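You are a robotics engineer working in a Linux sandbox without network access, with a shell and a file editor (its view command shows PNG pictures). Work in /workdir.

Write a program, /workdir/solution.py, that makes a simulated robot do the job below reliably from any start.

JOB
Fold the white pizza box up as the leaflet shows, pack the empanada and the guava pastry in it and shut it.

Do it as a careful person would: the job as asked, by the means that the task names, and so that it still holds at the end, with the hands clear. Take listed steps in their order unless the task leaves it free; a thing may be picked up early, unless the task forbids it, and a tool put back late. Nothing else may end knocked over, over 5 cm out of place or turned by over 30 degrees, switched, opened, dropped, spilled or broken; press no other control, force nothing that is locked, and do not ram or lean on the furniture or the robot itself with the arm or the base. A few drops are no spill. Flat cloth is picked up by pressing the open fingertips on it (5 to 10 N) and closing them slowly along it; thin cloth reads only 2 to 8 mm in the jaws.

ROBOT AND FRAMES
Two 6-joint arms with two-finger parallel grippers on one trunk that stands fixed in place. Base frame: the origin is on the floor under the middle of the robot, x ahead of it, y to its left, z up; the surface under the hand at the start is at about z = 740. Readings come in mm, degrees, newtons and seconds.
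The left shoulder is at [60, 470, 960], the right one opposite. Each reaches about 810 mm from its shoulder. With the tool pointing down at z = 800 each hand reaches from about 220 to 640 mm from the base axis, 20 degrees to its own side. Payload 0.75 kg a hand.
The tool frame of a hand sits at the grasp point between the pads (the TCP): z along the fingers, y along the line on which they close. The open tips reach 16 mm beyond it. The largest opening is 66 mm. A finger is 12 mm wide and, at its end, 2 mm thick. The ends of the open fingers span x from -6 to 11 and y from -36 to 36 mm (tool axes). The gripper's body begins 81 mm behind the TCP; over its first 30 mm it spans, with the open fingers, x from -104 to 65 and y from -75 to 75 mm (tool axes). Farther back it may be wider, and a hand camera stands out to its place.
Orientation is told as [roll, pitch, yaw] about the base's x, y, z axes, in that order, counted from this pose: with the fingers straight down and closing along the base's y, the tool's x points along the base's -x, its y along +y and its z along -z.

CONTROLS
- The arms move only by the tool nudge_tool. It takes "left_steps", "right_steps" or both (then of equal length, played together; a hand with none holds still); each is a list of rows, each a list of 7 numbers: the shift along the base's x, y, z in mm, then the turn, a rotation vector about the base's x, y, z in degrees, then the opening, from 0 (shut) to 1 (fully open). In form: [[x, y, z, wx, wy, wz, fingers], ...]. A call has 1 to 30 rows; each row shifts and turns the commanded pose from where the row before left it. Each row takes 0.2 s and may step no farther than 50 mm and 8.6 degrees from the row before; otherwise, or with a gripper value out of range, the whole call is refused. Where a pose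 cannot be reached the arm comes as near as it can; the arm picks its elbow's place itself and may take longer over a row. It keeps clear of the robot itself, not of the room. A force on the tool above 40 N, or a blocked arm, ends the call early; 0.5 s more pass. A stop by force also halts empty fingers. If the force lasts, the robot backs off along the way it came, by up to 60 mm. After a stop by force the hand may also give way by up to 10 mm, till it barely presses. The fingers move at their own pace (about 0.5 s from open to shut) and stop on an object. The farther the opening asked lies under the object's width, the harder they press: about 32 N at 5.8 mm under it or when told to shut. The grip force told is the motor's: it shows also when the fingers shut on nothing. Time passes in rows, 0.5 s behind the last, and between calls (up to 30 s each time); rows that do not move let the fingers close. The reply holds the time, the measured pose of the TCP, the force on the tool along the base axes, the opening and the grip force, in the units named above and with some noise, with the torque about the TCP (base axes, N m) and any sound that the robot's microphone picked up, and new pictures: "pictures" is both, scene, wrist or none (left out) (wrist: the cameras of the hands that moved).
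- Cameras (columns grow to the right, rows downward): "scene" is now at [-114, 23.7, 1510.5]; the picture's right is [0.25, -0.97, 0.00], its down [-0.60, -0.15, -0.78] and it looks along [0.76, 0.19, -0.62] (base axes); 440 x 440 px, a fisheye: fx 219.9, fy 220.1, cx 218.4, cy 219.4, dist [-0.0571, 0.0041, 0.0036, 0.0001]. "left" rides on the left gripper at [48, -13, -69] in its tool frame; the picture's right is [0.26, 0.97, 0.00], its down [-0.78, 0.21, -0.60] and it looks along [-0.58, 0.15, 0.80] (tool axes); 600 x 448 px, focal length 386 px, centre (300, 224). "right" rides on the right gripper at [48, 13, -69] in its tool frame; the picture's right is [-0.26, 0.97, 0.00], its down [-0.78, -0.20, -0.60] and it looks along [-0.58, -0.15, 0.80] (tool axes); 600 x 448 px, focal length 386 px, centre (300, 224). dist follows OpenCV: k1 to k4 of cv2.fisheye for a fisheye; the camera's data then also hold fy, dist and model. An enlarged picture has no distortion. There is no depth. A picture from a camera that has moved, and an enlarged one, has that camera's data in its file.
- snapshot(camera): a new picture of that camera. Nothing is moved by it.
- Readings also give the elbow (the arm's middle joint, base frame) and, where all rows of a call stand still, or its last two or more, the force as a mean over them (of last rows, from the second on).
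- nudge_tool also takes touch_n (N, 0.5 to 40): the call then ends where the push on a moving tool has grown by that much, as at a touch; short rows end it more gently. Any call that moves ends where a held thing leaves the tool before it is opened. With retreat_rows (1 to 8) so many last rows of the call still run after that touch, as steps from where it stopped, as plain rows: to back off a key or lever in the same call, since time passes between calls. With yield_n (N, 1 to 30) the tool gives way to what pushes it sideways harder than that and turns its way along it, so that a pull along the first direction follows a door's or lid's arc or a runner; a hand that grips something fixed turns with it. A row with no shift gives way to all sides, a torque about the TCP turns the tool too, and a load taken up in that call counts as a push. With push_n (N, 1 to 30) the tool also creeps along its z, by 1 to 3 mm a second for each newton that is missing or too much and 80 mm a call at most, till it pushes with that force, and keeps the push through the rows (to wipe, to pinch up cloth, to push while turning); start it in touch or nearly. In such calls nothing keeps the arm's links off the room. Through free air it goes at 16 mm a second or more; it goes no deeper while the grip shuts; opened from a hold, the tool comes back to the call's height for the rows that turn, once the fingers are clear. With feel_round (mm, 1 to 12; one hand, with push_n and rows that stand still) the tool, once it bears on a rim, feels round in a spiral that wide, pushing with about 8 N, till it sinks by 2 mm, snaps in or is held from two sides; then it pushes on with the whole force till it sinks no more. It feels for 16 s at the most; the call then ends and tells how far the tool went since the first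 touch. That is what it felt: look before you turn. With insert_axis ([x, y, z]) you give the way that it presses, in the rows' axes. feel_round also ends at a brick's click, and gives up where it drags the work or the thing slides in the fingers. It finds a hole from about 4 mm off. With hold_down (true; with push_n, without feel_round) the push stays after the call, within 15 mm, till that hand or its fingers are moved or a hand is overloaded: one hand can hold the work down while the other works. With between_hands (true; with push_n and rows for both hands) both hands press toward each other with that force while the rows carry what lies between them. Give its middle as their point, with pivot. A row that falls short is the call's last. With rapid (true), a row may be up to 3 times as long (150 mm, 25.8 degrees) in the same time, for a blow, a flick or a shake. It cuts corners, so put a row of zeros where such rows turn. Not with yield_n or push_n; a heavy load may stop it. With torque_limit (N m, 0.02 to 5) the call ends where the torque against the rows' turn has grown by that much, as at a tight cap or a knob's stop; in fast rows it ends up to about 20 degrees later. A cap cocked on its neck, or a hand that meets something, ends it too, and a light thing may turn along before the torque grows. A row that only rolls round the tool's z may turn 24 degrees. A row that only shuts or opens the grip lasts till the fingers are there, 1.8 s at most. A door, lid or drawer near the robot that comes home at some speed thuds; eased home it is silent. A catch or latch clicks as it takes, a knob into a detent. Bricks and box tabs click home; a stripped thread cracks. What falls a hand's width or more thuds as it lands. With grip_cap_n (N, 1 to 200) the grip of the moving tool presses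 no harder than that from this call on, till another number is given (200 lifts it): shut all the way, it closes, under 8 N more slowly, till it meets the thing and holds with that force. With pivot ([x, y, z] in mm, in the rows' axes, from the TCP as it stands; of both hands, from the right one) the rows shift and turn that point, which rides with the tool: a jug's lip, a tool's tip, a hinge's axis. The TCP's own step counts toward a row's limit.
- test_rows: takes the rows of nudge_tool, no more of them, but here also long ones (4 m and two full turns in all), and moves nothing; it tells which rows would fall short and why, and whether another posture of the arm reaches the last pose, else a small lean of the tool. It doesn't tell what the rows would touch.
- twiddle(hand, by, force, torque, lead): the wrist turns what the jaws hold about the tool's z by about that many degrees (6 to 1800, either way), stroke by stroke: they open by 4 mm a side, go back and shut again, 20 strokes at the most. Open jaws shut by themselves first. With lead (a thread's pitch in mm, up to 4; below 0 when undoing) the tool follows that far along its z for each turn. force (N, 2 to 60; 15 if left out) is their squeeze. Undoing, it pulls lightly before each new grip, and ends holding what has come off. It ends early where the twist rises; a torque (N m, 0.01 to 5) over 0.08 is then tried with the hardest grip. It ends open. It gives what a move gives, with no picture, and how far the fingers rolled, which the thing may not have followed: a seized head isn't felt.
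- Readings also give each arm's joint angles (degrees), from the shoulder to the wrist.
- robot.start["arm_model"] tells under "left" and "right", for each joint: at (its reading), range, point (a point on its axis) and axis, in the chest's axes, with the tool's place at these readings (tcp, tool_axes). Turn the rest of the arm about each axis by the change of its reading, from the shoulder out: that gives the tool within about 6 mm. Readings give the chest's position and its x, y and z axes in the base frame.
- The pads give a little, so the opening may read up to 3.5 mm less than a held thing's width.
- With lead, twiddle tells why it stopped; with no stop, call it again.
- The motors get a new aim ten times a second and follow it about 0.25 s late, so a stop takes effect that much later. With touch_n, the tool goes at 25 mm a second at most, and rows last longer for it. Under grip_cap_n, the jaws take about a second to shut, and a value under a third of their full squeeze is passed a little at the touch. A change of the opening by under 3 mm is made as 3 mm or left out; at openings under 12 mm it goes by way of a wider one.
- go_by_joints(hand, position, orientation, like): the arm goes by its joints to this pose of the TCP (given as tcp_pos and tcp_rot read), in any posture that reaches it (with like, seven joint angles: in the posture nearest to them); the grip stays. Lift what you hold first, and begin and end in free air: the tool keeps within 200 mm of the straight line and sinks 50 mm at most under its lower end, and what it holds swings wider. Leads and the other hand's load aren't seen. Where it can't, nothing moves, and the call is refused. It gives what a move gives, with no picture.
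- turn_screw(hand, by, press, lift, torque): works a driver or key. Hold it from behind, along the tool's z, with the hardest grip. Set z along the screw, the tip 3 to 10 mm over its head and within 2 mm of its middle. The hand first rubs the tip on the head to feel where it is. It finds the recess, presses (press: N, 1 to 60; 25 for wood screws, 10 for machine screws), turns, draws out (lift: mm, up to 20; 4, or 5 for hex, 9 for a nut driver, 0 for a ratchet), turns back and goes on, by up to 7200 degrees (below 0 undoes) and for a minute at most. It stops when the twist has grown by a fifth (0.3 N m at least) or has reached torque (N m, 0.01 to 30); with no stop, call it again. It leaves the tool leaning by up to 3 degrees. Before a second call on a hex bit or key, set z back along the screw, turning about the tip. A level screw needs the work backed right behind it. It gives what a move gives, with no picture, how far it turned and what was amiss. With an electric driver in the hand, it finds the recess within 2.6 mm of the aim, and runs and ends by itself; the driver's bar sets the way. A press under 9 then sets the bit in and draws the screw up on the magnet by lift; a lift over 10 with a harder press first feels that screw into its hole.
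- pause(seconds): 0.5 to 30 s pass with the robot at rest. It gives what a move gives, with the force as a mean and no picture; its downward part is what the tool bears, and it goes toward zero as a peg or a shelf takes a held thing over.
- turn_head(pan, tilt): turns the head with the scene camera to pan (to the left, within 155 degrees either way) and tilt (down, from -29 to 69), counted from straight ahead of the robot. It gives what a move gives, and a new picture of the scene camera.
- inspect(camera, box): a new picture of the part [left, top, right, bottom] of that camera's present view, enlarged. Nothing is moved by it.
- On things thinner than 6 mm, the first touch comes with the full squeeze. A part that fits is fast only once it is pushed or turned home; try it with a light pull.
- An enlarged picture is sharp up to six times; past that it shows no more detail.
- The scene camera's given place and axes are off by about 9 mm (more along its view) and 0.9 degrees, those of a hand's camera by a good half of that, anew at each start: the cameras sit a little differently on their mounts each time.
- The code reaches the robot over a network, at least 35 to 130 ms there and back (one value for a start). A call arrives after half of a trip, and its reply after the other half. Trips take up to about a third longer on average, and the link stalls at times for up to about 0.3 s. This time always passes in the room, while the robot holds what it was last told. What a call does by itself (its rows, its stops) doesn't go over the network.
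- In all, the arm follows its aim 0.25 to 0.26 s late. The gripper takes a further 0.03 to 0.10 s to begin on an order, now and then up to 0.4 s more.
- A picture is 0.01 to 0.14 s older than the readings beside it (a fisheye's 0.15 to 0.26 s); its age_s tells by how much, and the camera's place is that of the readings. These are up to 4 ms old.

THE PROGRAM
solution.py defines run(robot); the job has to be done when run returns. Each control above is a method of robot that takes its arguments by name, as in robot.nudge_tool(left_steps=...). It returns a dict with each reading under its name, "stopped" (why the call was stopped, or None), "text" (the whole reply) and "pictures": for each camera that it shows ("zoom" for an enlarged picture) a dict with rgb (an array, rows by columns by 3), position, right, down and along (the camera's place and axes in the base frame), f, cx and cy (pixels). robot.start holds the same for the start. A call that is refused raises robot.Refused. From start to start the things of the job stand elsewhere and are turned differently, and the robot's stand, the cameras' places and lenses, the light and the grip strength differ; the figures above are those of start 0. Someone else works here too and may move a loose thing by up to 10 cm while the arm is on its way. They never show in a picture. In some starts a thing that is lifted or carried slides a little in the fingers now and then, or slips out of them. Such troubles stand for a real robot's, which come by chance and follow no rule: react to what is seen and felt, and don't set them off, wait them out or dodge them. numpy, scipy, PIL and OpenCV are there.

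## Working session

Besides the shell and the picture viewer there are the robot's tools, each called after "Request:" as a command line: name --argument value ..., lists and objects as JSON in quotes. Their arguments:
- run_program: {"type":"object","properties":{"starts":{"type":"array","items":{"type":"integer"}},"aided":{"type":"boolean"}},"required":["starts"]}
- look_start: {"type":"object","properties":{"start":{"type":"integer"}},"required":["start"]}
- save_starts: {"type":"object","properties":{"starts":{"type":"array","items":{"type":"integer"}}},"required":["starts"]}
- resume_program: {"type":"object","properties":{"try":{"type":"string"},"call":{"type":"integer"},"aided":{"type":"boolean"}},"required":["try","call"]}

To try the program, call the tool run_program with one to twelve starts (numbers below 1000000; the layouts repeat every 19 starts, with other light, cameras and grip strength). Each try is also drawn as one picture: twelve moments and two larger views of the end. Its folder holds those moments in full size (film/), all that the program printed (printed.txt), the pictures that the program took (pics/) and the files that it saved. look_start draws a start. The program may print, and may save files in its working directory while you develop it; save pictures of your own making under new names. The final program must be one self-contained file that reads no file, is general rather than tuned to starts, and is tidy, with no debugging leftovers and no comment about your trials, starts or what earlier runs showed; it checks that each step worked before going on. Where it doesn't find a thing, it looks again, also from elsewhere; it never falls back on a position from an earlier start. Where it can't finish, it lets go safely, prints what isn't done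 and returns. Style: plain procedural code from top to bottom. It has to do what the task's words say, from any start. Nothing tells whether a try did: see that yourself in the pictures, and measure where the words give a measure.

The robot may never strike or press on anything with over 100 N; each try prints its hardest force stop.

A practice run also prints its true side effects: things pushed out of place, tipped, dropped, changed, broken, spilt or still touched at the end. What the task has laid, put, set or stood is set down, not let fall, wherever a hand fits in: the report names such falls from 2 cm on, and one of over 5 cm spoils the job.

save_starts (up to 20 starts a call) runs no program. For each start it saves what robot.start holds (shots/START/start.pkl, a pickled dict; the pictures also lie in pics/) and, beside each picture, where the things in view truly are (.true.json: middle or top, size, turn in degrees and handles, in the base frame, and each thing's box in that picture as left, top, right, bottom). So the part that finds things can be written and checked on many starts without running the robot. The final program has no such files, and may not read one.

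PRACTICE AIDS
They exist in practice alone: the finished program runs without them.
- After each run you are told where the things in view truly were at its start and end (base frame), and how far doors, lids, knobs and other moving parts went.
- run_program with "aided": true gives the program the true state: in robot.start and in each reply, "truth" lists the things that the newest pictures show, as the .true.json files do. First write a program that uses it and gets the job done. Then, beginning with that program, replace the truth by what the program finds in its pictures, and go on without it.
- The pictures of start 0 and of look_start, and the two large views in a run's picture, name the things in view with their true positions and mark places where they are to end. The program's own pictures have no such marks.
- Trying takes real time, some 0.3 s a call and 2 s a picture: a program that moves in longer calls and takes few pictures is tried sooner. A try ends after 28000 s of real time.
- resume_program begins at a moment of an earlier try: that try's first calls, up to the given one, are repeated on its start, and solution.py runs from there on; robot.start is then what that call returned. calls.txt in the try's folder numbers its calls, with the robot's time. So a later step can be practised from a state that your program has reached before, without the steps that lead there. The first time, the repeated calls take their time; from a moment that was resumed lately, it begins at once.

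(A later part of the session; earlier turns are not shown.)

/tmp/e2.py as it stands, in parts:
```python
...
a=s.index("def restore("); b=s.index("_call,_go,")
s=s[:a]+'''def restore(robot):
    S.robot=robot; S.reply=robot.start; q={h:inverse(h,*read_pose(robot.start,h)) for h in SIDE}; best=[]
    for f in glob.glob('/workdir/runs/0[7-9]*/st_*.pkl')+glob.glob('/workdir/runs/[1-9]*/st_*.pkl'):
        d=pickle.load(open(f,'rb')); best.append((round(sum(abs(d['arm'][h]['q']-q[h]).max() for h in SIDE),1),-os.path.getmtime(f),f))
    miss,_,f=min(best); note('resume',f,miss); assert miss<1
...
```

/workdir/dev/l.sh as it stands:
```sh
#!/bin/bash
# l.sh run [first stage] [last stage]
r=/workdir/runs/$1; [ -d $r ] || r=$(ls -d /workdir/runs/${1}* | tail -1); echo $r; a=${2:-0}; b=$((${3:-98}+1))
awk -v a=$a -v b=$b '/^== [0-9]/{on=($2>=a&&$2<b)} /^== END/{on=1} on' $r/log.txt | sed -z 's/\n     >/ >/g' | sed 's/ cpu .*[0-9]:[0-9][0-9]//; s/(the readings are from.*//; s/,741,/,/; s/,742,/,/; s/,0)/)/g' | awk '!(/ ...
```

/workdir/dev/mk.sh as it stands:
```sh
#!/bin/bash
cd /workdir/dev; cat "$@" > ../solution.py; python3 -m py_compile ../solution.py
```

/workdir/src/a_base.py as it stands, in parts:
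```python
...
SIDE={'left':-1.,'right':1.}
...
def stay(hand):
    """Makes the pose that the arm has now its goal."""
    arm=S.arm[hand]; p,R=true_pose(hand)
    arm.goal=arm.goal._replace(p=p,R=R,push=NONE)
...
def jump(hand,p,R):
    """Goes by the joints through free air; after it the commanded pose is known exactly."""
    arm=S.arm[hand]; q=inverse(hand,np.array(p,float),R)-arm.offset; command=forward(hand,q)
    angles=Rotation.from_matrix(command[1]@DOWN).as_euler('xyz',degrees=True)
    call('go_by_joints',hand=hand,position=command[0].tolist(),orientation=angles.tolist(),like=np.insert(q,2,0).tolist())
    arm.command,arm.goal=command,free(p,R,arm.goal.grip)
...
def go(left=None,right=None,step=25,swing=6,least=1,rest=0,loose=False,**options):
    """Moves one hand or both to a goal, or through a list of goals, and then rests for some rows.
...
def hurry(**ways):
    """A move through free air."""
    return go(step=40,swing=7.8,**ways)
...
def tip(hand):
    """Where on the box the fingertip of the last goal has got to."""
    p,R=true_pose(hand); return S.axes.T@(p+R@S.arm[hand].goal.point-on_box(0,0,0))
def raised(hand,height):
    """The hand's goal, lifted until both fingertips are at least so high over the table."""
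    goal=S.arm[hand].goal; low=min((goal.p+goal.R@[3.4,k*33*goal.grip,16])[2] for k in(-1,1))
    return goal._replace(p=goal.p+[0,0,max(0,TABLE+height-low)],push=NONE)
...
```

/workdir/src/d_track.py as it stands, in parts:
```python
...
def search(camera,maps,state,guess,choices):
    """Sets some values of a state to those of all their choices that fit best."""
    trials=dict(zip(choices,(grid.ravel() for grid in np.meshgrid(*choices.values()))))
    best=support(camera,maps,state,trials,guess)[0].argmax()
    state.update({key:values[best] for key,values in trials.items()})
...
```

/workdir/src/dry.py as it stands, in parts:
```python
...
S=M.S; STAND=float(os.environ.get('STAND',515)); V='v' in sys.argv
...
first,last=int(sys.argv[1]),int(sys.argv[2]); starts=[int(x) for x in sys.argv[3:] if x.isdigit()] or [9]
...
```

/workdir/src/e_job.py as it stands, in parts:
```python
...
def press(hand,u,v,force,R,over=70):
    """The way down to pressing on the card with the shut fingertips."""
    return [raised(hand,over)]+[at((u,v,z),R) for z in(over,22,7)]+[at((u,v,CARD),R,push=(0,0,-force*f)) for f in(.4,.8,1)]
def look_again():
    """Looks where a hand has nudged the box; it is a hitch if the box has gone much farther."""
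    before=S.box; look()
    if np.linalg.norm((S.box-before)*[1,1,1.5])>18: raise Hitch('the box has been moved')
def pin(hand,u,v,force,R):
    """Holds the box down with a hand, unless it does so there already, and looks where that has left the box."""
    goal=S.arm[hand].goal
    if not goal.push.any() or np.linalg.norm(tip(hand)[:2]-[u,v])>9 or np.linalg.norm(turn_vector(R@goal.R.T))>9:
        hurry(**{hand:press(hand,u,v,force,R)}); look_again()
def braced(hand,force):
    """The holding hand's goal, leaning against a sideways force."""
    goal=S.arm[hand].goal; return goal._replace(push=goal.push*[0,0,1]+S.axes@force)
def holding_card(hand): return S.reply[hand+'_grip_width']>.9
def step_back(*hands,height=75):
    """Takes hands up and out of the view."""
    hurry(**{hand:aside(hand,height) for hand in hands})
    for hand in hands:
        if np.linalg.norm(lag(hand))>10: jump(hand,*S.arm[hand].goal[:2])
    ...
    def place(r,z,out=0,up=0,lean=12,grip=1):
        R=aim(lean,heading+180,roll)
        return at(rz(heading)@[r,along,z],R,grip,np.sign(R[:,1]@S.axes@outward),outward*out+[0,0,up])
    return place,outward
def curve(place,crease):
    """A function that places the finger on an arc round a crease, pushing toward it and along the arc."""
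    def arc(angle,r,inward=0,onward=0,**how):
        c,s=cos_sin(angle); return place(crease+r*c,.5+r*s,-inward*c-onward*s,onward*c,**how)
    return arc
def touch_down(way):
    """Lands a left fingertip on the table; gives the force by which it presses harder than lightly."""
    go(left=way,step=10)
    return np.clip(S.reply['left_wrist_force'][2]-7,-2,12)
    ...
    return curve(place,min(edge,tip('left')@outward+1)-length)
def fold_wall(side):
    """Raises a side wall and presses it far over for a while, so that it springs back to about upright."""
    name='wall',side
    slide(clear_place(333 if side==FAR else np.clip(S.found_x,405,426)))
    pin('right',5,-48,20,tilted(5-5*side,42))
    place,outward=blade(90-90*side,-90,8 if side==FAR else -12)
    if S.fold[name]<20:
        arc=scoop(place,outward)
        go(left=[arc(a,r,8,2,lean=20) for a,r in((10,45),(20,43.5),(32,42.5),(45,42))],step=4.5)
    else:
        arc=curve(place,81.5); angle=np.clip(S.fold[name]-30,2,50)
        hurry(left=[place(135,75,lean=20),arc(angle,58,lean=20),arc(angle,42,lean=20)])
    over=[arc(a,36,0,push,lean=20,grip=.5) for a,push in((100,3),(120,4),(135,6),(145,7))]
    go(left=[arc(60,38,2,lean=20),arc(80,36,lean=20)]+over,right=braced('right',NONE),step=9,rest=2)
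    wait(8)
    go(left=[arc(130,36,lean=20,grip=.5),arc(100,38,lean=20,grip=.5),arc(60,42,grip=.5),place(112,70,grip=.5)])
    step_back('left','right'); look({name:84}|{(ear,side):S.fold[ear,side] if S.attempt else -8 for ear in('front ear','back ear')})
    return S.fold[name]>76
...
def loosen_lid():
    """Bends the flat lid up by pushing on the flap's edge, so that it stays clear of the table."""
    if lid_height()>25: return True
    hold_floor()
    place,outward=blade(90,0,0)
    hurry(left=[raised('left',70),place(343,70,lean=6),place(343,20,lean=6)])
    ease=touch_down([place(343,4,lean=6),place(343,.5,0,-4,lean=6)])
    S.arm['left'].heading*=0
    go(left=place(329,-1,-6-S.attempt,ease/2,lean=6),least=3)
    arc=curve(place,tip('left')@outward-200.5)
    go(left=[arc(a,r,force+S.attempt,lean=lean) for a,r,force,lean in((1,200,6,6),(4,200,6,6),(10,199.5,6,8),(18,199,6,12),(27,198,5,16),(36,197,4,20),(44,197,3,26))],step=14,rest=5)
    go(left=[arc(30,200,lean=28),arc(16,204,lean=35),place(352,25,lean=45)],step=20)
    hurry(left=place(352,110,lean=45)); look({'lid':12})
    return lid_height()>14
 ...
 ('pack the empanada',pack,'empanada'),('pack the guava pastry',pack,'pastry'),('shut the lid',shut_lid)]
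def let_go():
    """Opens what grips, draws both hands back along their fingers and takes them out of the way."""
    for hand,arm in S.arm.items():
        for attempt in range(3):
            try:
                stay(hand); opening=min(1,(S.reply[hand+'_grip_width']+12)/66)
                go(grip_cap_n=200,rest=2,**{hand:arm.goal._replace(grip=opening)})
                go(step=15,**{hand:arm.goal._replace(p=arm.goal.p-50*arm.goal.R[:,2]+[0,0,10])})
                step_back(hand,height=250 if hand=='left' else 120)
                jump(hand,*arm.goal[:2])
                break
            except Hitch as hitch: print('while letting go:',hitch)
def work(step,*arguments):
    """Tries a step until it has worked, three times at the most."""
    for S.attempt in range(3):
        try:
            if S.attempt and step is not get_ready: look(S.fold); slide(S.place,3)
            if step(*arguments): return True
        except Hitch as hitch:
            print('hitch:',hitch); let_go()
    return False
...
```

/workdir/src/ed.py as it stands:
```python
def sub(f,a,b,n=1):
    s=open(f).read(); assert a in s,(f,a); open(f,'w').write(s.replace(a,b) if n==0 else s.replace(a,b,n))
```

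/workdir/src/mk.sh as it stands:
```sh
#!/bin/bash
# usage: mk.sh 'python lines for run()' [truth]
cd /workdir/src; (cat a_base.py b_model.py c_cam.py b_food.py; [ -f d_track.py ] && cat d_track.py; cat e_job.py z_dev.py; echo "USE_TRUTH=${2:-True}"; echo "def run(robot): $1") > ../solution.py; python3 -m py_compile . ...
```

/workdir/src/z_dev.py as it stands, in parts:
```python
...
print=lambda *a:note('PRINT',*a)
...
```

```bash
cd /workdir/runs; cat > /workdir/dev/sc.py <<'E'
import glob,re,sys
for d in sorted(sum([glob.glob(f'/workdir/runs/{r}_start*') for r in sys.argv[1:]],[])):
    L=open(d+'/log.txt').read().replace('\n     >',' >').split('\n'); st=None; out=[]
    for l in L:
        if l.startswith('== '): st=l.split()[1]
        if st not in('1','2'): continue
        m=re.match(r'\d+ (\S+) l (\S+) e (\S+) F (\S+) \S+(.*)',l)
        if m and m[1].startswith(('touch_down','scoop')) and m[1]!='scoop:3':
            p=m[2].split(','); f=m[4].split(','); a=re.search(r'[LR]S=(-?\d+)',m[5])
            out.append(f"{p[0]},{p[2]}|{f[0]},{f[2]}"+(f'>{a[1]}' if a else ''))
        if 'seen' in l and out: print(d[14:17],d[23:].ljust(3),st,*[o.ljust(19) for o in out],re.findall(r'[LR]S=(\d+)',l)); out=[]
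E
python3 /workdir/dev/sc.py 084 092
```

```text
084 0   1 137,-1|-1,9         124,-0|26,-3        116,24|20,-4>31     127,-1|-11,10>9     120,1|23,-4>12      ['84']
084 0   2 -140,-0|1,11        -127,-0|-26,4       -117,22|-19,-5>28   -129,1|1,3>9        -123,0|-17,9        ['88', '84']
084 12  1 138,1|-6,10         127,1|25,-4         118,26|21,-2>32     132,1|-11,11>10     123,2|20,-4         ['83']
084 12  2 -139,1|-4,6         -127,0|-23,7        -118,14|3,1         ['83']
084 12  2 -138,1|-0,13        -126,1|-27,7        -116,23|-18,-4>27   -128,1|-1,10>8      -121,1|-16,6        ['88', '84']
084 15  1 138,-0|-5,6         127,-0|29,-4        118,28|23,-1>36     130,-1|-14,10>12    122,1|21,-4         ['83']
084 15  2 -138,-0|0,11        -127,0|-25,5        -116,24|-16,-5>29   -129,0|-0,5>8       -121,0|-18,12       ['90', '81']
084 18  1 137,1|-5,11         127,1|26,-4         119,24|22,-4>29     130,1|-9,13>9       123,3|21,-5>11      ['83']
084 18  2 -138,1|-1,13        -126,1|-24,8        -117,20|-17,-8>23   -129,1|-1,14>6      -121,1|-17,4        ['88', '84']
084 5   1 133,-2|-11,9        127,0|28,-4         119,27|21,-1>36     128,-2|-12,10>13    122,1|21,-4>16      ['83']
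084 5   2 -138,-1|-5,8        -126,-0|-24,9       -117,21|-17,-6>27   -127,-1|-2,10>7     -121,-0|-14,6       ['89', '83']
084 9   1 137,1|-4,10         126,1|25,-4         118,26|20,-3>32     131,0|-7,11>10      122,3|23,-2>13      ['85']
084 9   2 -138,1|-0,13        -127,1|-23,4        -117,22|-17,-6>27   -130,1|-2,11>8      -122,1|-16,5        ['88', '86']
092 21  1 138,-1|-6,9         125,-1|25,-4        118,25|22,-3>33     131,-1|-8,10>10     122,-0|21,-2        ['83']
092 21  2 -138,-1|2,12        -126,-1|-24,4       -117,20|-17,-5>27   -128,-1|-3,10>8     -121,-0|-19,8       ['90', '83']
092 22  1 136,-5|-2,5         125,-4|24,-4        99,17|8,-6>7        126,-5|-7,6         122,-1|23,-3>12     ['84']
092 22  2 -138,-1|-2,3        -108,3|-6,3         -99,31|-1,-6        -129,-0|-0,4        -113,1|-5,4         ['83']
092 22  2 -139,-1|0,4         -106,4|-5,2         -97,32|-1,-7        -128,-0|1,4         -113,1|-4,4         ['81']
092 22  2 -139,-1|-1,2        -105,5|-5,3         -95,32|-0,-7        -129,1|0,4          -113,1|-4,4         ['81']
092 22  2 -139,-1|1,4         -103,5|-6,2         -93,32|-1,-6        -129,1|0,4          -114,0|-4,4         ['81']
092 25  1 137,-0|-7,9         127,-1|27,-5        118,26|21,-2>34     131,0|-4,12>11      123,2|19,-4>13      ['85']
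092 25  2 -138,-1|-6,11       -111,4|-4,1         -98,30|-1,-8        -127,1|0,4          -124,-1|-22,12      ['88', '86']
092 27  1 138,-2|-0,9         126,-2|27,-4        118,26|21,-4>34     130,-2|-14,11>12    121,1|20,-3>14      ['84']
092 27  2 -139,-2|-5,7        -126,-1|-23,5       -116,22|-16,-5>28   -128,-1|0,4>7       -121,-1|-17,11      ['88', '84']
092 30  1 137,-2|1,9          125,-1|26,-5        117,25|21,-4>34     129,-2|-10,9>11     121,-1|22,-3        ['84']
092 30  2 -138,-1|-1,3        -129,-1|-25,7       -118,23|-19,-3>30   -129,1|1,4>10       -122,-1|-16,10      ['88', '85']
092 31  1 137,-0|1,13         127,3|25,-5         119,26|22,-2>33     130,-0|-14,13>11    123,2|20,-4>13      ['82']
092 31  2 -139,0|-0,15        -126,1|-21,4        -100,29|-2,-6       -128,1|-1,10        -124,1|-20,8        ['7', '81']
092 31  2 -139,0|1,18         -125,3|-25,4        -98,30|-1,-6        -129,0|-4,11        -123,0|-19,5        ['87', '84']
092 32  1 137,-1|1,11         128,2|27,-4         100,22|7,-3>9       127,2|-12,13>-0     112,4|14,-2>2       ['11']
092 32  1 137,-1|-8,9         128,5|27,-0         113,29|18,1>51      128,-1|-11,10>25    114,-1|15,-2>29     ['6', '83']
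092 32  2 -138,-1|1,10        -126,-0|-23,4       -99,29|-2,-6        -129,-0|-1,10       -123,0|-19,9        ['4', '83']
092 32  2 -139,-0|-3,8        -124,-1|-24,7       -115,23|-19,-3>30   -128,-0|-1,10>9     -119,0|-13,5        ['88', '84']
092 36  1 137,0|-1,11         126,1|28,-4         118,26|21,-3>32     130,0|-11,11>10     122,2|23,-3         ['84']
092 36  2 -139,1|-3,14        -126,1|-24,4        -117,20|-17,-8>24   -129,2|-3,10>6      -121,1|-19,11       ['89', '84']
```

```bash
cd /workdir/runs; cat > /workdir/dev/lo.py <<'E'
import glob,re,sys
for d in sorted(sum([glob.glob(f'/workdir/runs/{r}_start*') for r in sys.argv[1:]],[])):
    L=open(d+'/log.txt').read().replace('\n     >',' >').split('\n'); on=False; out=[]
    for l in L:
        if l.startswith('== '): on='loosen' in l
        if not on: continue
        m=re.match(r'\d+ (\S+) l (\S+) e (\S+) F (\S+) \S+(.*)',l)
        if m and m[1].startswith(('touch_down','loosen')):
            p=m[2].split(','); f=m[4].split(','); a=re.search(r'LID=(-?\d+)',m[5])
            out.append(f"{p[1]},{p[2]}|{f[1]},{f[2]}"+(f'>{a[1]}' if a else ''))
        if 'seen' in l and out: print(d[14:17],d[23:].ljust(3),*[o.ljust(17) for o in out[:4]],re.findall(r'LID=(\d+)',l)); out=[]
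E
python3 /workdir/dev/lo.py 084 092; for s in 21 25 27 30 31 32 36; do echo -n "$s: "; grep -h "pin:4 l" 092_start$s/log.txt | awk '{split($8,f,","); split($4,p,","); printf "%s/%s ",p[3],f[3]}'; echo -n " | R "; grep -h "pin:4 r" 092_start$s/log.txt | awk '{split($8,f,","); printf "%s ",f[3]}'; echo; done
```

```text
084 0   343,19|-0,5       343,-2|0,12       334,-2|16,11      279,139|6,-1>43   ['15']
084 12  346,18|1,3        345,-0|3,22       335,2|16,4        275,138|-0,-6     []
084 12  344,20|-1,4       344,-0|3,23       335,2|20,3        275,138|-1,-6     []
084 12  344,18|1,3        344,-0|4,22       335,2|18,4        273,139|-1,-6     []
084 15  345,18|-0,5       345,0|4,26        336,1|19,-0       277,137|1,-6      []
084 15  344,18|-1,4       345,0|3,21        335,1|19,0        281,139|7,-1>42   ['13']
084 18  343,21|0,4        344,-0|2,23       334,2|17,1        275,137|-1,-7     []
084 18  344,18|-0,4       343,-0|-0,19      335,2|17,-1       279,139|4,0>42    ['10']
084 5   345,19|-1,5       343,-1|1,12       334,-1|14,4       279,138|8,1>42    ['12']
084 9   345,18|-0,3       344,1|2,27        335,2|18,5        280,139|4,0>43    ['14']
092 25  343,19|-1,4       343,2|1,18        336,2|19,2        277,141|5,-1>43   ['14']
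092 27  344,18|-1,4       344,-0|0,20       336,-1|21,8       277,137|-1,-6>24  ['4']
092 30  344,18|1,4        344,-1|4,19       335,-1|19,10      281,139|7,2>42    ['13']
092 31  344,17|1,5        344,-1|3,22       336,-0|17,9       280,139|4,-2>43   ['12']
092 32  345,19|1,3        344,-0|2,20       336,-0|17,9       281,139|5,-1>43   ['13']
092 36  344,19|-0,4       345,-1|0,14       334,-1|15,13      279,138|4,-2>43   ['13']
21: 2/23 3/21 2/26 2/26  | R 26 24 22 
25: 3/16 3/21 3/16 2/17  | R 28 27 25 26 
27: 2/19 2/21 1/19 1/21  | R 25 27 25 25 24 
30: 1/19 1/18 1/20 1/20  | R 29 26 23 25 
31: 3/21 3/23 2/23 3/26  | R 22 26 27 21 27 
32: 2/23 2/20 3/27 2/25  | R 25 27 28 26 22 24 
36: 3/21 3/22 2/24 4/25  | R 27 27 20 24 
```

```bash
cd /workdir; for s in 27 32; do dev/l.sh 092_start$s 18 18 | grep -E "lies|pas=|^pastry|HITCH" | head -7 | cut -c1-120; done; grep -h "lies" runs/092_*/log.txt | tr -d '\n'; echo; grep -B3 -A3 "score 0.13" runs/092_start36/log.txt | cut -c1-150; for s in 25 27 30 31 32 36; do grep -A2 "seen" runs/092_start$s/log.txt | tail -3 | head -1 | cut -c1-150; tail -3 runs/092_start$s/printed.txt | cut -c1-200; done
```

```text
pastry [ 351.  -263.2   97.1] (([ 350.7, -262.4,  278. ]), 0.5515185307717877)
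259 pack:17 r 7,-339,55 e -2,-2,-1 F -8,-4,3 w66/0 > pas=(374,-247,755,98)
   lies 0.42 0.40
HITCH pack the guava pastry pack:18 the pastry has been moved
pastry [ 376.5 -247.   277.7] (([ 376.7, -246.4,   97.5]), 0.5324017190372237)
   lies 1.00 0.37
276 pack:23 r 33,-322,40 e -1,-1,-2 F -2,0,-8 w44/4 > pas=(373,-248,791,98)
pastry [ 579.4 -191.5  278.1] (([ 577.2, -198. ,   98.5]), 0.9537969973292495)
289 pack:17 r 250,-273,55 e -0,-1,-2 F -17,-6,2 w66/0 > pas=(550,-192,755,-82)
290 pack:18 r 248,-273,32 e -2,-1,-2 F 4,2,4 w66/0 > pas=(506,-197,755,-82)
   lies 0.00 0.01
HITCH pack the guava pastry pack:18 the pastry has been moved
pastry [ 512.  -199.8  278.9] (([ 511.1, -204.8,  278.7]), 0.4045032427110487)
   lies 0.96 0.02
   lies 0.96 0.16   lies 1.00 0.08   lies 0.95 0.02   lies 0.42 0.40   lies 1.00 0.37   lies 0.95 0.06   lies 0.99 0.06   lies 0.97 0.07   lies 1.00 0.06   lies 0.94 0.07   lies 0.00 0.01   lies 0.96 0.02   lies 0.96 0.13   lies 0.99 0.21
     > RBE=89 BW=87 LID=93 FLAP=86
278 shut_lid:39 l 2,265,192 e -2,1,-2 F 8,-2,-3 w66/0
278 shut_lid:39 r 11,-450,154 e -2,-1,-0 F 8,3,-3 w0/26
   score 0.13
   seen [324.3  77.7  -1.2] FW=90 WT=90 BW=88 LID=92 FLAP=81 LS=90 LBE=81 LFE=90 LW=88 RS=90 RBE=91 RFE=90 RW=89
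   look is_shut:4 err [ 0.3  1.5 -0. ] LBE=81(89)
== END call 281 t 627.90 02:56:32
   seen [330.1  72.2  -3.1] FW=90 WT=90 BW=89 LID=94 FLAP=67 LS=90 LBE=82 LFE=90 LW=81 RS=90 RBE=92 RFE=90 RW=89
   seen [328.1  67.4   1.7] FW=90 WT=90 BW=89 LID=92 FLAP=63 LS=90 LBE=83 LFE=90 LW=87 RS=90 RBE=84 RFE=90 RW=90
   seen [332.   74.6   1.7] FW=90 WT=90 BW=89 LID=92 FLAP=64 LS=90 LBE=82 LFE=90 LW=79 RS=90 RBE=92 RFE=90 RW=90
   seen [331.9  76.    0.5] FW=90 WT=90 BW=89 LID=92 FLAP=64 LS=90 LBE=83 LFE=90 LW=87 RS=90 RBE=83 RFE=90 RW=89
   seen [332.  68.   0.] FW=90 WT=90 BW=87 LID=92 FLAP=81 LS=90 LBE=89 LFE=90 LW=88 RS=90 RBE=90 RFE=90 RW=88
   seen [324.3  77.7  -1.2] FW=90 WT=90 BW=88 LID=92 FLAP=81 LS=90 LBE=81 LFE=90 LW=88 RS=90 RBE=91 RFE=90 RW=89
```

```bash
cd /workdir/src; cat > /tmp/x.py <<'E'
from ed import sub
f='e_job.py'
sub(f,"""        hurry(**{hand:press(hand,u,v,force,R)}); look_again()
""","""        way=press(hand,u,v,force,R); excess=hurry(**{hand:way})[hand+'_wrist_force'][2]-force-5
        if excess>2: go(**{hand:way[-1]._replace(push=np.array([0,0,min(excess-force,-2)]))})
        look_again()
""")
sub(f,"""def curve(place,crease):""","""def curve(place,crease,level=0):""")
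sub(f,"place(crease+r*c,.5+r*s,","place(crease+r*c,level+.5+r*s,")
s=open(f).read(); a=s.index('def touch_down'); b=s.index('def fold_wall')
s=s[:a]+'''def touch_down(place,r):
    """Lands the left fingertip on the table and tells at what height it has met that."""
    hurry(left=[raised('left',75),place(r,75,lean=6),place(r,20,lean=6)])
    way=[place(r,4,lean=6)]
    for z in(.5,-1.5,-3.5,-5.5):
        if go(left=way+[place(r,z,0,-4,lean=6)],step=10)['left_wrist_force'][2]>7.5: break
        way=[]
    return tip('left')[2]
def scoop(place,outward):
    """Bends a flat side wall up by pushing on its cut edge, and then gets the left fingertip under it."""
    force=15+S.attempt; give=.4*force; edge,length=129,47.5
    level=touch_down(place,edge+9); down=-1.5-S.attempt
    go(left=[place(edge,level,-5,down,lean=6),place(edge-give,level,-force,down,lean=4)],right=braced('right',outward*give),least=3)
    arc=curve(place,edge-give-length,level-.5)
    go(left=[arc(a,length-2*min(1,a/12),force,3.6*min(1,a/14),lean=2) for a in(3,8,14,22,29)],step=2.5)
    r,z=tip('left')@outward,min(tip('left')[2]-level,.7*length)
    edge=np.clip(r-np.sqrt(length**2-z**2)+length,edge-7,edge)
    go(left=[place(r+12,level+z*.8,lean=6),place(edge+8,level+7,lean=20),place(edge+7,level,0,-3,lean=20)],step=10)
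    go(left=place(edge-4,level,-8,-.5,lean=20),least=3)
    return curve(place,min(edge,tip('left')@outward+1)-length,level)
'''+s[b:]
open(f,'w').write(s)
sub(f,"""    hurry(left=[raised('left',70),place(343,70,lean=6),place(343,20,lean=6)])
    ease=touch_down([place(343,4,lean=6),place(343,.5,0,-4,lean=6)])
""","""    level=touch_down(place,343); ease=np.clip(S.reply['left_wrist_force'][2]-7,0,12)
""")
sub(f,"place(329,-1,-6-S.attempt,ease/2,lean=6)","place(329,min(level,0)-1,-6-S.attempt,ease/2,lean=6)")
s=open(f).read(); a=s.index('def let_go'); b=s.index('def work')
s=s[:a]+'''def let_go():
    """Opens what grips and draws the hands back along their fingers; one that holds the box down goes last."""
    for hand in sorted(SIDE,key=holding_card,reverse=True):
        arm=S.arm[hand]
        for attempt in range(3):
            try:
                stay(hand)
                go(grip_cap_n=200,rest=3,**{hand:arm.goal._replace(grip=1.*holding_card(hand))})
                go(step=15,**{hand:arm.goal._replace(p=arm.goal.p-50*arm.goal.R[:,2]+[0,0,10])})
                step_back(hand,height=250 if hand=='left' else 120)
                jump(hand,*arm.goal[:2])
                break
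            except Hitch as hitch: print('while letting go:',hitch)
'''+s[b:]
s=s.replace('three times at the most."""\n    for S.attempt in range(3)','four times at the most."""\n    for S.attempt in range(4)')
open(f,'w').write(s)
E
PYTHONPATH=.:$PYTHONPATH python3 /tmp/x.py; ./mk.sh "dev_run(robot,0,2,2)" False; STAND=520 python3 dry.py 0 2 9 | cut -c1-200
```

```text
 42.2 touch_down:5    n3   gap 11! | l r513-513 pl190 st41 lo82 999 q[ 39 47 76  4 62 -53]
 43.4 touch_down:5    n1   gap 10! | l r513-513 pl190 st40 lo80 999 q[ 39 47 76  4 62 -54]
 44.2 touch_down:5    n1   gap 10! | l r513-513 pl190 st39 lo78 999 q[ 39 47 76  4 62 -54]
 45.0 touch_down:5    n1   gap  8! | l r513-513 pl190 st38 lo76 999 q[ 39 48 76  4 61 -54]
 45.8 scoop:4         n6   gap  6! | l r496-511 pl171 st41 lo75 999 q[ 40 45 82  3 57 -51] | r r511-511 pl92 st106 lo25 999 q[56 53 76 59 26 7]
 47.6 scoop:6         n12  gap  7! | l r484-493 pl161 st59 lo75 999 q[ 41 41 85  2 56 -49]
 52.4 scoop:10        n3   gap 11! | l r539-545 pl198 st23 lo71 999 q[ 36 53 65 12 78 -58]
 56.2 fold_wall:13    n10  gap  3! | l r492-522 pl145 st68 lo87 999 q[ 41 43 83 14 70 -56] | r r511-511 pl92 st106 lo25 999 q[56 53 76 59 26 7]
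 67.2 fold_wall:15    n6   gap  9! | l r497-527 pl154 st71 lo94 999 q[ 38 42 70  8 77 -55]
 95.6 scoop:4         n6   gap 11! | l r386-397 pl33 st170 lo73 999 q[ 53 31 109 -5 37 -33] | r r533-533 pl145 st59 lo20 999 q[53 57 68 49 21 12]
 97.4 scoop:6         n12  gap 11! | l r400-407 pl51 st169 lo74 999 q[ 51 30 107 -2 42 -37]
106.0 fold_wall:13    n10  gap  4! | l r378-400 pl53 st137 lo86 999 q[ 52 30 109 -30 32 -13] | r r533-533 pl145 st59 lo20 999 q[53 57 68 49 21 12]
117.0 fold_wall:15    n6   gap  8! | l r382-396 pl55 st147 lo93 999 q[ 57 19 113 -15 43 -22]
start 9 time 122
```

Request:
run_program --starts '[22,31,32,25,41,50]' --aided true

```text
start 22: the program ran to its end; ended at 166 s after 78 calls; force stops 0; side effects: none; picture: runs/093_start22/film.png
truly, at the start (base frame, mm): white pizza box middle [281.0, 93.0, 741.0], turned -1.0 degrees; empanada middle [442.0, -219.0, 755.0], turned 102.0 degrees; white pizza box inside top [281.0, 95.0, 743.0], turned -1.0 degrees; guava pastry middle [342.0, -230.0, 755.0], turned 92.0 degrees; small baking sheet middle [392.0, -224.0, 744.0], turned 96.0 degrees; white pizza box inner wall middle [278.0, -72.0, 741.0], turned to 0.0 degrees (shut 90.0, open 0.0); white pizza box right front ear middle [384.0, -21.0, 741.0], turned to -0.0 degrees (shut 90.0, open 0.0); white pizza box right side middle [386.0, 91.0, 741.0], turned to 0.0 degrees (shut 90.0, open 0.0); white pizza box front wall middle [279.0, -18.0, 741.0], turned to -0.0 degrees (shut 90.0, open 0.0); white pizza box back wall middle [282.0, 204.0, 741.0], turned to -0.0 degrees (shut 90.0, open 0.0); white pizza box wall top middle [278.0, -45.0, 741.0], turned to -0.0 degrees (shut 90.0, open 0.0); white pizza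 box right back ear middle [388.0, 201.0, 741.0], turned to 0.0 degrees (shut 90.0, open 0.0); pizza box leaflet middle [627.0, 38.0, 873.0], turned -91.0 degrees; white pizza box lid middle [284.0, 309.0, 741.0], turned to 0.0 degrees (shut 90.0, open 0.0); white pizza box right lid wing middle [380.0, 311.0, 741.0], turned to 0.0 degrees (shut 90.0, open 0.0); white pizza box left lid wing middle [189.0, 314.0, 741.0], turned to 0.0 degrees (shut 90.0, open 0.0)
truly, at the end (base frame, mm): white pizza box middle [412.0, 136.0, 741.0], turned -7.0 degrees; empanada middle [442.0, -219.0, 755.0], turned 102.0 degrees; white pizza box inside top [412.0, 138.0, 743.0], turned -7.0 degrees; guava pastry middle [342.0, -230.0, 755.0], turned 92.0 degrees; white pizza box lid flap middle [450.0, 451.0, 741.0], turned to 0.0 degrees (shut 90.0, open 0.0); white pizza box left lid wing middle [343.0, 366.0, 742.0], turned to 0.4 degrees (shut 90.0, open 0.0); white pizza box lid middle [438.0, 351.0, 742.0], turned to -0.0 degrees (shut 90.0, open 0.0); small baking sheet middle [392.0, -224.0, 744.0], turned 96.0 degrees; white pizza box left back ear middle [337.0, 256.0, 765.0], turned to -12.3 degrees (shut 90.0, open 0.0); white pizza box right lid wing middle [533.0, 343.0, 742.0], turned to 0.5 degrees (shut 90.0, open 0.0); white pizza box back wall middle [425.0, 246.0, 742.0], turned to 0.0 degrees (shut 90.0, open 0.0); white pizza box right back ear middle [512.0, 235.0, 765.0], turned to -6.3 degrees (shut 90.0, open 0.0); sauce lid middle [380.0, 702.0, 754.0], turned -90.0 degrees; white pizza box left side middle [330.0, 146.0, 766.0], turned to 86.5 degrees (shut 90.0, open 0.0); pot divider middle [435.0, 740.0, 766.0], turned -90.0 degrees; drying board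 middle [385.0, 740.0, 751.0], turned -90.0 degrees
truly, parts that move: white pizza box inner wall turns from 90 (shut) to 0 (open) degrees: 0 at the start, 0 to 0.3 on the way, 0.1 at the end; white pizza box right front ear turns from 90 (shut) to 0 (open) degrees: -0 at the start, -19.2 to -0 on the way, -6.3 at the end; white pizza box right side turns from 90 (shut) to 0 (open) degrees: 0 at the start, 0 to 143 on the way, 84.1 at the end; white pizza box front wall turns from 90 (shut) to 0 (open) degrees: -0 at the start, -0.2 to 0.4 on the way, 0.1 at the end; white pizza box back wall turns from 90 (shut) to 0 (open) degrees: -0 at the start, -0.1 to 0.1 on the way, 0 at the end; white pizza box wall top turns from 90 (shut) to 0 (open) degrees: -0 at the start, -0.3 to 0.7 on the way, 0.6 at the end; white pizza box right back ear turns from 90 (shut) to 0 (open) degrees: 0 at the start, -19.2 to 0.1 on the way, -6.3 at the end; white pizza box lid turns from 90 (shut) to 0 (open) degrees: 0 at the start, -0.1 to 0.1 on the way, -0 at the end

start 31: the program ran to its end; ended at 136 s after 63 calls; force stops 0; side effects: none; picture: runs/093_start31/film.png
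truly, at the start (base frame, mm): white pizza box middle [401.0, 3.0, 741.0], turned -3.0 degrees; empanada middle [391.0, -322.0, 755.0], turned -77.0 degrees; white pizza box inside top [401.0, 4.0, 743.0], turned -3.0 degrees; guava pastry middle [490.0, -311.0, 755.0], turned -87.0 degrees; small baking sheet middle [441.0, -317.0, 744.0], turned -83.0 degrees; white pizza box left side middle [295.0, 9.0, 741.0], turned to 0.0 degrees (shut 90.0, open 0.0); white pizza box back wall middle [407.0, 113.0, 741.0], turned to -0.0 degrees (shut 90.0, open 0.0); white pizza box left back ear middle [302.0, 119.0, 741.0], turned to 0.0 degrees (shut 90.0, open 0.0); white pizza box front wall middle [394.0, -108.0, 741.0], turned to -0.0 degrees (shut 90.0, open 0.0); white pizza box left front ear middle [289.0, -103.0, 741.0], turned to -0.0 degrees (shut 90.0, open 0.0); white pizza box right side middle [506.0, -4.0, 741.0], turned to 0.0 degrees (shut 90.0, open 0.0); white pizza box wall top middle [393.0, -135.0, 741.0], turned to -0.0 degrees (shut 90.0, open 0.0); white pizza box right back ear middle [513.0, 107.0, 741.0], turned to 0.0 degrees (shut 90.0, open 0.0); white pizza box inner wall middle [391.0, -162.0, 741.0], turned to 0.0 degrees (shut 90.0, open 0.0); white pizza box right front ear middle [500.0, -116.0, 741.0], turned to -0.0 degrees (shut 90.0, open 0.0); white pizza box lid middle [413.0, 219.0, 741.0], turned to 0.0 degrees (shut 90.0, open 0.0)
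truly, at the end (base frame, mm): white pizza box middle [403.0, 142.0, 742.0], turned -2.0 degrees; empanada middle [391.0, -322.0, 755.0], turned -77.0 degrees; white pizza box inside top [403.0, 144.0, 743.0], turned -2.0 degrees; guava pastry middle [490.0, -311.0, 755.0], turned -87.0 degrees; white pizza box lid flap middle [414.0, 459.0, 741.0], turned to 0.0 degrees (shut 90.0, open 0.0); small baking sheet middle [441.0, -317.0, 744.0], turned -83.0 degrees; white pizza box lid middle [411.0, 359.0, 741.0], turned to 0.0 degrees (shut 90.0, open 0.0); white pizza box left lid wing middle [315.0, 365.0, 742.0], turned to 0.5 degrees (shut 90.0, open 0.0); white pizza box right lid wing middle [506.0, 358.0, 742.0], turned to 0.4 degrees (shut 90.0, open 0.0); white pizza box left back ear middle [319.0, 255.0, 765.0], turned to -9.7 degrees (shut 90.0, open 0.0); sauce lid middle [480.0, 602.0, 754.0], turned -90.0 degrees; white pizza box back wall middle [407.0, 253.0, 742.0], turned to -0.0 degrees (shut 90.0, open 0.0); white pizza box right back ear middle [492.0, 249.0, 765.0], turned to -2.9 degrees (shut 90.0, open 0.0); drying board middle [485.0, 640.0, 751.0], turned -90.0 degrees; carrier lid middle [305.0, 660.0, 748.0], turned -90.0 degrees; sauce tub middle [480.0, 678.0, 763.0], turned -90.0 degrees
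truly, parts that move: white pizza box left side turns from 90 (shut) to 0 (open) degrees: 0 at the start, 0 to 145 on the way, 85.5 at the end; white pizza box back wall turns from 90 (shut) to 0 (open) degrees: -0 at the start, -0.1 to 0.1 on the way, -0 at the end; white pizza box left back ear turns from 90 (shut) to 0 (open) degrees: 0 at the start, -24.5 to 0.1 on the way, -9.7 at the end; white pizza box front wall turns from 90 (shut) to 0 (open) degrees: -0 at the start, -0.2 to 0.4 on the way, 0.1 at the end; white pizza box left front ear turns from 90 (shut) to 0 (open) degrees: -0 at the start, -24.5 to 0.4 on the way, -9.7 at the end; white pizza box right side turns from 90 (shut) to 0 (open) degrees: 0 at the start, 0 to 142 on the way, 83.4 at the end; white pizza box wall top turns from 90 (shut) to 0 (open) degrees: -0 at the start, -0 to 1.1 on the way, -0 at the end; white pizza box right back ear turns from 90 (shut) to 0 (open) degrees: 0 at the start, -16.2 to 0.2 on the way, -2.9 at the end

start 32: the program ran to its end; ended at 146 s after 69 calls; force stops 0; side effects: none; picture: runs/093_start32/film.png
truly, at the start (base frame, mm): white pizza box middle [297.0, 134.0, 741.0], turned 18.0 degrees; empanada middle [475.0, -210.0, 755.0], turned -72.0 degrees; white pizza box inside top [297.0, 136.0, 743.0], turned 18.0 degrees; guava pastry middle [573.0, -189.0, 755.0], turned -82.0 degrees; white pizza box right side middle [398.0, 166.0, 741.0], turned to 0.0 degrees (shut 90.0, open 0.0); white pizza box right back ear middle [364.0, 271.0, 741.0], turned to 0.0 degrees (shut 90.0, open 0.0); white pizza box back wall middle [263.0, 239.0, 741.0], turned to -0.0 degrees (shut 90.0, open 0.0); white pizza box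 right front ear middle [432.0, 59.0, 741.0], turned to -0.0 degrees (shut 90.0, open 0.0); white pizza box front wall middle [331.0, 29.0, 741.0], turned to -0.0 degrees (shut 90.0, open 0.0); white pizza box inner wall middle [348.0, -23.0, 741.0], turned to 0.0 degrees (shut 90.0, open 0.0); white pizza box wall top middle [340.0, 2.0, 741.0], turned to -0.0 degrees (shut 90.0, open 0.0); white pizza box right lid wing middle [321.0, 372.0, 741.0], turned to 0.0 degrees (shut 90.0, open 0.0); white pizza box left side middle [197.0, 102.0, 741.0], turned to 0.0 degrees (shut 90.0, open 0.0); white pizza box lid middle [231.0, 340.0, 741.0], turned to -0.0 degrees (shut 90.0, open 0.0); pizza box leaflet middle [660.0, 212.0, 873.0], turned -84.0 degrees; white pizza box left front ear middle [231.0, -5.0, 741.0], turned to -0.0 degrees (shut 90.0, open 0.0)
truly, at the end (base frame, mm): white pizza box middle [400.0, 142.0, 741.0], turned -6.0 degrees; empanada middle [475.0, -210.0, 755.0], turned -72.0 degrees; white pizza box inside top [400.0, 144.0, 743.0], turned -6.0 degrees; guava pastry middle [573.0, -189.0, 755.0], turned -82.0 degrees; white pizza box lid flap middle [431.0, 458.0, 741.0], turned to 0.0 degrees (shut 90.0, open 0.0); white pizza box left lid wing middle [326.0, 370.0, 742.0], turned to 0.3 degrees (shut 90.0, open 0.0); white pizza box lid middle [421.0, 358.0, 741.0], turned to -0.0 degrees (shut 90.0, open 0.0); white pizza box left back ear middle [321.0, 260.0, 765.0], turned to -17.0 degrees (shut 90.0, open 0.0); white pizza box right lid wing middle [516.0, 351.0, 742.0], turned to 0.3 degrees (shut 90.0, open 0.0); white pizza box back wall middle [411.0, 253.0, 741.0], turned to 0.0 degrees (shut 90.0, open 0.0); white pizza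 box right back ear middle [497.0, 243.0, 765.0], turned to -4.7 degrees (shut 90.0, open 0.0); small baking sheet middle [524.0, -199.0, 744.0], turned -78.0 degrees; sauce lid middle [430.0, 702.0, 754.0], turned -90.0 degrees; white pizza box left side middle [318.0, 150.0, 766.0], turned to 87.8 degrees (shut 90.0, open 0.0); drying board middle [435.0, 740.0, 751.0], turned -90.0 degrees; pot divider middle [485.0, 740.0, 766.0], turned -90.0 degrees
truly, parts that move: white pizza box right side turns from 90 (shut) to 0 (open) degrees: 0 at the start, 0 to 142.5 on the way, 83.7 at the end; white pizza box right back ear turns from 90 (shut) to 0 (open) degrees: 0 at the start, -17.6 to 0 on the way, -4.7 at the end; white pizza box back wall turns from 90 (shut) to 0 (open) degrees: -0 at the start, -0.1 to 0.1 on the way, 0 at the end; white pizza box right front ear turns from 90 (shut) to 0 (open) degrees: -0 at the start, -17.6 to -0 on the way, -4.7 at the end; white pizza box front wall turns from 90 (shut) to 0 (open) degrees: -0 at the start, -0.1 to 0.4 on the way, 0.1 at the end; white pizza box inner wall turns from 90 (shut) to 0 (open) degrees: 0 at the start, 0 to 0 on the way, -0 at the end; white pizza box wall top turns from 90 (shut) to 0 (open) degrees: -0 at the start, -0 to 0.8 on the way, 0.8 at the end; white pizza box right lid wing turns from 90 (shut) to 0 (open) degrees: 0 at the start, 0 to 0.4 on the way, 0.3 at the end

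start 25: the program ran to its end; ended at 165 s after 77 calls; force stops 0; side effects: none; picture: runs/093_start25/film.png
truly, at the start (base frame, mm): white pizza box middle [354.0, 127.0, 741.0], turned 26.0 degrees; empanada middle [369.0, -212.0, 755.0], turned -63.0 degrees; white pizza box inside top [354.0, 128.0, 743.0], turned 26.0 degrees; guava pastry middle [462.0, -176.0, 755.0], turned -73.0 degrees; small baking sheet middle [415.0, -194.0, 744.0], turned -69.0 degrees; white pizza box left side middle [259.0, 80.0, 741.0], turned to 0.0 degrees (shut 90.0, open 0.0); white pizza box front wall middle [403.0, 27.0, 741.0], turned to -0.0 degrees (shut 90.0, open 0.0); white pizza box left front ear middle [309.0, -21.0, 741.0], turned to -0.0 degrees (shut 90.0, open 0.0); white pizza box wall top middle [415.0, 3.0, 741.0], turned to -0.0 degrees (shut 90.0, open 0.0); white pizza box inner wall middle [427.0, -22.0, 741.0], turned to 0.0 degrees (shut 90.0, open 0.0); white pizza box back wall middle [306.0, 226.0, 741.0], turned to -0.0 degrees (shut 90.0, open 0.0); white pizza box right side middle [449.0, 173.0, 741.0], turned to 0.0 degrees (shut 90.0, open 0.0); white pizza box left back ear middle [211.0, 179.0, 741.0], turned to 0.0 degrees (shut 90.0, open 0.0); white pizza box right front ear middle [499.0, 72.0, 741.0], turned to -0.0 degrees (shut 90.0, open 0.0); white pizza box right back ear middle [401.0, 272.0, 741.0], turned to 0.0 degrees (shut 90.0, open 0.0); white pizza box lid middle [259.0, 321.0, 741.0], turned to 0.0 degrees (shut 90.0, open 0.0)
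truly, at the end (base frame, mm): white pizza box middle [405.0, 140.0, 742.0], turned -4.0 degrees; empanada middle [369.0, -212.0, 755.0], turned -63.0 degrees; white pizza box inside top [405.0, 142.0, 743.0], turned -4.0 degrees; guava pastry middle [462.0, -176.0, 755.0], turned -73.0 degrees; white pizza box lid flap middle [426.0, 457.0, 742.0], turned to 0.0 degrees (shut 90.0, open 0.0); white pizza box left lid wing middle [324.0, 365.0, 742.0], turned to 0.6 degrees (shut 90.0, open 0.0); white pizza box lid middle [419.0, 356.0, 741.0], turned to 0.0 degrees (shut 90.0, open 0.0); white pizza box right lid wing middle [515.0, 353.0, 742.0], turned to 0.4 degrees (shut 90.0, open 0.0); white pizza box left back ear middle [324.0, 255.0, 765.0], turned to -12.8 degrees (shut 90.0, open 0.0); small baking sheet middle [415.0, -194.0, 744.0], turned -69.0 degrees; white pizza box back wall middle [412.0, 251.0, 742.0], turned to -0.0 degrees (shut 90.0, open 0.0); white pizza box right back ear middle [497.0, 245.0, 765.0], turned to -0.3 degrees (shut 90.0, open 0.0); sauce lid middle [430.0, 702.0, 754.0], turned -90.0 degrees; white pizza box left side middle [323.0, 146.0, 766.0], turned to 86.7 degrees (shut 90.0, open 0.0); drying board middle [435.0, 740.0, 751.0], turned -90.0 degrees; pot divider middle [485.0, 740.0, 766.0], turned -90.0 degrees
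truly, parts that move: white pizza box left side turns from 90 (shut) to 0 (open) degrees: 0 at the start, 0 to 147.1 on the way, 86.7 at the end; white pizza box front wall turns from 90 (shut) to 0 (open) degrees: -0 at the start, -0.1 to 0.7 on the way, 0.2 at the end; white pizza box left front ear turns from 90 (shut) to 0 (open) degrees: -0 at the start, -29.3 to 0.1 on the way, -12.8 at the end; white pizza box wall top turns from 90 (shut) to 0 (open) degrees: -0 at the start, -0 to 1.1 on the way, 0.9 at the end; white pizza box inner wall turns from 90 (shut) to 0 (open) degrees: 0 at the start, 0 to 0.1 on the way, 0 at the end; white pizza box back wall turns from 90 (shut) to 0 (open) degrees: -0 at the start, -0.1 to 0.1 on the way, -0 at the end; white pizza box right side turns from 90 (shut) to 0 (open) degrees: 0 at the start, 0 to 140.9 on the way, 82.9 at the end; white pizza box left back ear turns from 90 (shut) to 0 (open) degrees: 0 at the start, -29.3 to 0.1 on the way, -12.8 at the end

start 41: the program ran to its end; ended at 160 s after 76 calls; force stops 0; side effects: none; picture: runs/093_start41/film.png
truly, at the start (base frame, mm): white pizza box middle [281.0, 93.0, 741.0], turned -1.0 degrees; empanada middle [441.0, -219.0, 755.0], turned 102.0 degrees; white pizza box inside top [281.0, 94.0, 743.0], turned -1.0 degrees; guava pastry middle [342.0, -230.0, 755.0], turned 92.0 degrees; small baking sheet middle [392.0, -224.0, 744.0], turned 96.0 degrees; white pizza box right side middle [386.0, 91.0, 741.0], turned to 0.0 degrees (shut 90.0, open 0.0); white pizza box right back ear middle [388.0, 201.0, 741.0], turned to 0.0 degrees (shut 90.0, open 0.0); white pizza box right front ear middle [384.0, -21.0,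 741.0], turned to -0.0 degrees (shut 90.0, open 0.0); white pizza box back wall middle [282.0, 204.0, 741.0], turned to -0.0 degrees (shut 90.0, open 0.0); white pizza box front wall middle [279.0, -18.0, 741.0], turned to -0.0 degrees (shut 90.0, open 0.0); white pizza box wall top middle [278.0, -45.0, 741.0], turned to -0.0 degrees (shut 90.0, open 0.0); white pizza box inner wall middle [278.0, -72.0, 741.0], turned to 0.0 degrees (shut 90.0, open 0.0); pizza box leaflet middle [627.0, 37.0, 873.0], turned -91.0 degrees; white pizza box right lid wing middle [380.0, 311.0, 741.0], turned to 0.0 degrees (shut 90.0, open 0.0); white pizza box lid middle [284.0, 309.0, 741.0], turned to 0.0 degrees (shut 90.0, open 0.0); white pizza box lid flap middle [286.0, 410.0, 741.0], turned to 0.0 degrees (shut 90.0, open 0.0)
truly, at the end (base frame, mm): white pizza box middle [413.0, 137.0, 741.0], turned -3.0 degrees; empanada middle [441.0, -219.0, 755.0], turned 102.0 degrees; white pizza box inside top [414.0, 139.0, 743.0], turned -3.0 degrees; guava pastry middle [342.0, -230.0, 755.0], turned 92.0 degrees; white pizza box lid flap middle [433.0, 454.0, 741.0], turned to 0.0 degrees (shut 90.0, open 0.0); white pizza box lid middle [426.0, 353.0, 742.0], turned to -0.0 degrees (shut 90.0, open 0.0); white pizza box left lid wing middle [331.0, 362.0, 742.0], turned to 0.4 degrees (shut 90.0, open 0.0); small baking sheet middle [392.0, -224.0, 744.0], turned 96.0 degrees; white pizza box right lid wing middle [522.0, 351.0, 742.0], turned to 0.4 degrees (shut 90.0, open 0.0); white pizza box left back ear middle [331.0, 252.0, 765.0], turned to -12.4 degrees (shut 90.0, open 0.0); white pizza box back wall middle [420.0, 248.0, 742.0], turned to 0.0 degrees (shut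 90.0, open 0.0); white pizza box right back ear middle [505.0, 242.0, 765.0], turned to -2.1 degrees (shut 90.0, open 0.0); sauce lid middle [380.0, 702.0, 754.0], turned -90.0 degrees; pot divider middle [435.0, 740.0, 766.0], turned -90.0 degrees; white pizza box left side middle [331.0, 142.0, 766.0], turned to 86.6 degrees (shut 90.0, open 0.0); drying board middle [385.0, 740.0, 751.0], turned -90.0 degrees
truly, parts that move: white pizza box right side turns from 90 (shut) to 0 (open) degrees: 0 at the start, 0 to 141.9 on the way, 83.3 at the end; white pizza box right back ear turns from 90 (shut) to 0 (open) degrees: 0 at the start, -15.8 to 0.1 on the way, -2.1 at the end; white pizza box right front ear turns from 90 (shut) to 0 (open) degrees: -0 at the start, -15.9 to -0 on the way, -2.2 at the end; white pizza box back wall turns from 90 (shut) to 0 (open) degrees: -0 at the start, -0.1 to 0.1 on the way, 0 at the end; white pizza box front wall turns from 90 (shut) to 0 (open) degrees: -0 at the start, -0.1 to 0.7 on the way, 0.3 at the end; white pizza box wall top turns from 90 (shut) to 0 (open) degrees: -0 at the start, -0 to 1.1 on the way, 1 at the end; white pizza box inner wall turns from 90 (shut) to 0 (open) degrees: 0 at the start, 0 to 0 on the way, 0 at the end; white pizza box right lid wing turns from 90 (shut) to 0 (open) degrees: 0 at the start, 0 to 0.4 on the way, 0.4 at the end

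start 50: the program ran to its end; ended at 149 s after 69 calls; force stops 0; side effects: none; picture: runs/093_start50/film.png
truly, at the start (base frame, mm): white pizza box middle [401.0, 3.0, 741.0], turned -3.0 degrees; empanada middle [391.0, -322.0, 755.0], turned -77.0 degrees; white pizza box inside top [401.0, 4.0, 743.0], turned -3.0 degrees; guava pastry middle [490.0, -311.0, 755.0], turned -87.0 degrees; small baking sheet middle [441.0, -317.0, 744.0], turned -83.0 degrees; white pizza box inner wall middle [391.0, -162.0, 741.0], turned to 0.0 degrees (shut 90.0, open 0.0); white pizza box wall top middle [393.0, -135.0, 741.0], turned to -0.0 degrees (shut 90.0, open 0.0); white pizza box front wall middle [394.0, -108.0, 741.0], turned to -0.0 degrees (shut 90.0, open 0.0); white pizza box left front ear middle [289.0, -104.0, 741.0], turned to -0.0 degrees (shut 90.0, open 0.0); white pizza box left side middle [295.0, 9.0, 741.0], turned to 0.0 degrees (shut 90.0, open 0.0); white pizza box right front ear middle [500.0, -116.0, 741.0], turned to -0.0 degrees (shut 90.0, open 0.0); white pizza box left back ear middle [302.0, 119.0, 741.0], turned to 0.0 degrees (shut 90.0, open 0.0); white pizza box back wall middle [407.0, 113.0, 741.0], turned to -0.0 degrees (shut 90.0, open 0.0); white pizza box right side middle [506.0, -4.0, 741.0], turned to 0.0 degrees (shut 90.0, open 0.0); white pizza box left lid wing middle [318.0, 227.0, 741.0], turned to 0.0 degrees (shut 90.0, open 0.0); white pizza box right back ear middle [513.0, 106.0, 741.0], turned to 0.0 degrees (shut 90.0, open 0.0)
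truly, at the end (base frame, mm): white pizza box middle [404.0, 142.0, 742.0], turned -4.0 degrees; empanada middle [391.0, -322.0, 755.0], turned -77.0 degrees; white pizza box inside top [404.0, 144.0, 743.0], turned -4.0 degrees; guava pastry middle [490.0, -311.0, 755.0], turned -87.0 degrees; white pizza box lid flap middle [428.0, 458.0, 742.0], turned to 0.0 degrees (shut 90.0, open 0.0); small baking sheet middle [441.0, -317.0, 744.0], turned -83.0 degrees; white pizza box left lid wing middle [325.0, 368.0, 742.0], turned to 0.5 degrees (shut 90.0, open 0.0); white pizza box lid middle [420.0, 358.0, 741.0], turned to 0.0 degrees (shut 90.0, open 0.0); white pizza box right lid wing middle [516.0, 354.0, 742.0], turned to 0.4 degrees (shut 90.0, open 0.0); white pizza box left back ear middle [324.0, 258.0, 765.0], turned to -11.8 degrees (shut 90.0, open 0.0); sauce lid middle [480.0, 602.0, 754.0], turned -90.0 degrees; white pizza box back wall middle [413.0, 252.0, 741.0], turned to -0.0 degrees (shut 90.0, open 0.0); white pizza box right back ear middle [497.0, 245.0, 765.0], turned to -0.3 degrees (shut 90.0, open 0.0); drying board middle [485.0, 640.0, 751.0], turned -90.0 degrees; carrier lid middle [305.0, 660.0, 748.0], turned -90.0 degrees; sauce tub middle [480.0, 678.0, 763.0], turned -90.0 degrees
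truly, parts that move: white pizza box inner wall turns from 90 (shut) to 0 (open) degrees: 0 at the start, 0 to 0.5 on the way, 0.5 at the end; white pizza box wall top turns from 90 (shut) to 0 (open) degrees: -0 at the start, -0.1 to 1 on the way, 0 at the end; white pizza box front wall turns from 90 (shut) to 0 (open) degrees: -0 at the start, -0.2 to 0.5 on the way, 0.2 at the end; white pizza box left front ear turns from 90 (shut) to 0 (open) degrees: -0 at the start, -27.9 to 0.2 on the way, -11.8 at the end; white pizza box left side turns from 90 (shut) to 0 (open) degrees: 0 at the start, 0 to 146.4 on the way, 86.4 at the end; white pizza box right front ear turns from 90 (shut) to 0 (open) degrees: -0 at the start, -13.3 to -0 on the way, -0.3 at the end; white pizza box left back ear turns from 90 (shut) to 0 (open) degrees: 0 at the start, -27.9 to 0.1 on the way, -11.8 at the end; white pizza box back wall turns from 90 (shut) to 0 (open) degrees: -0 at the start, -0.1 to 0.1 on the way, -0 at the end
```

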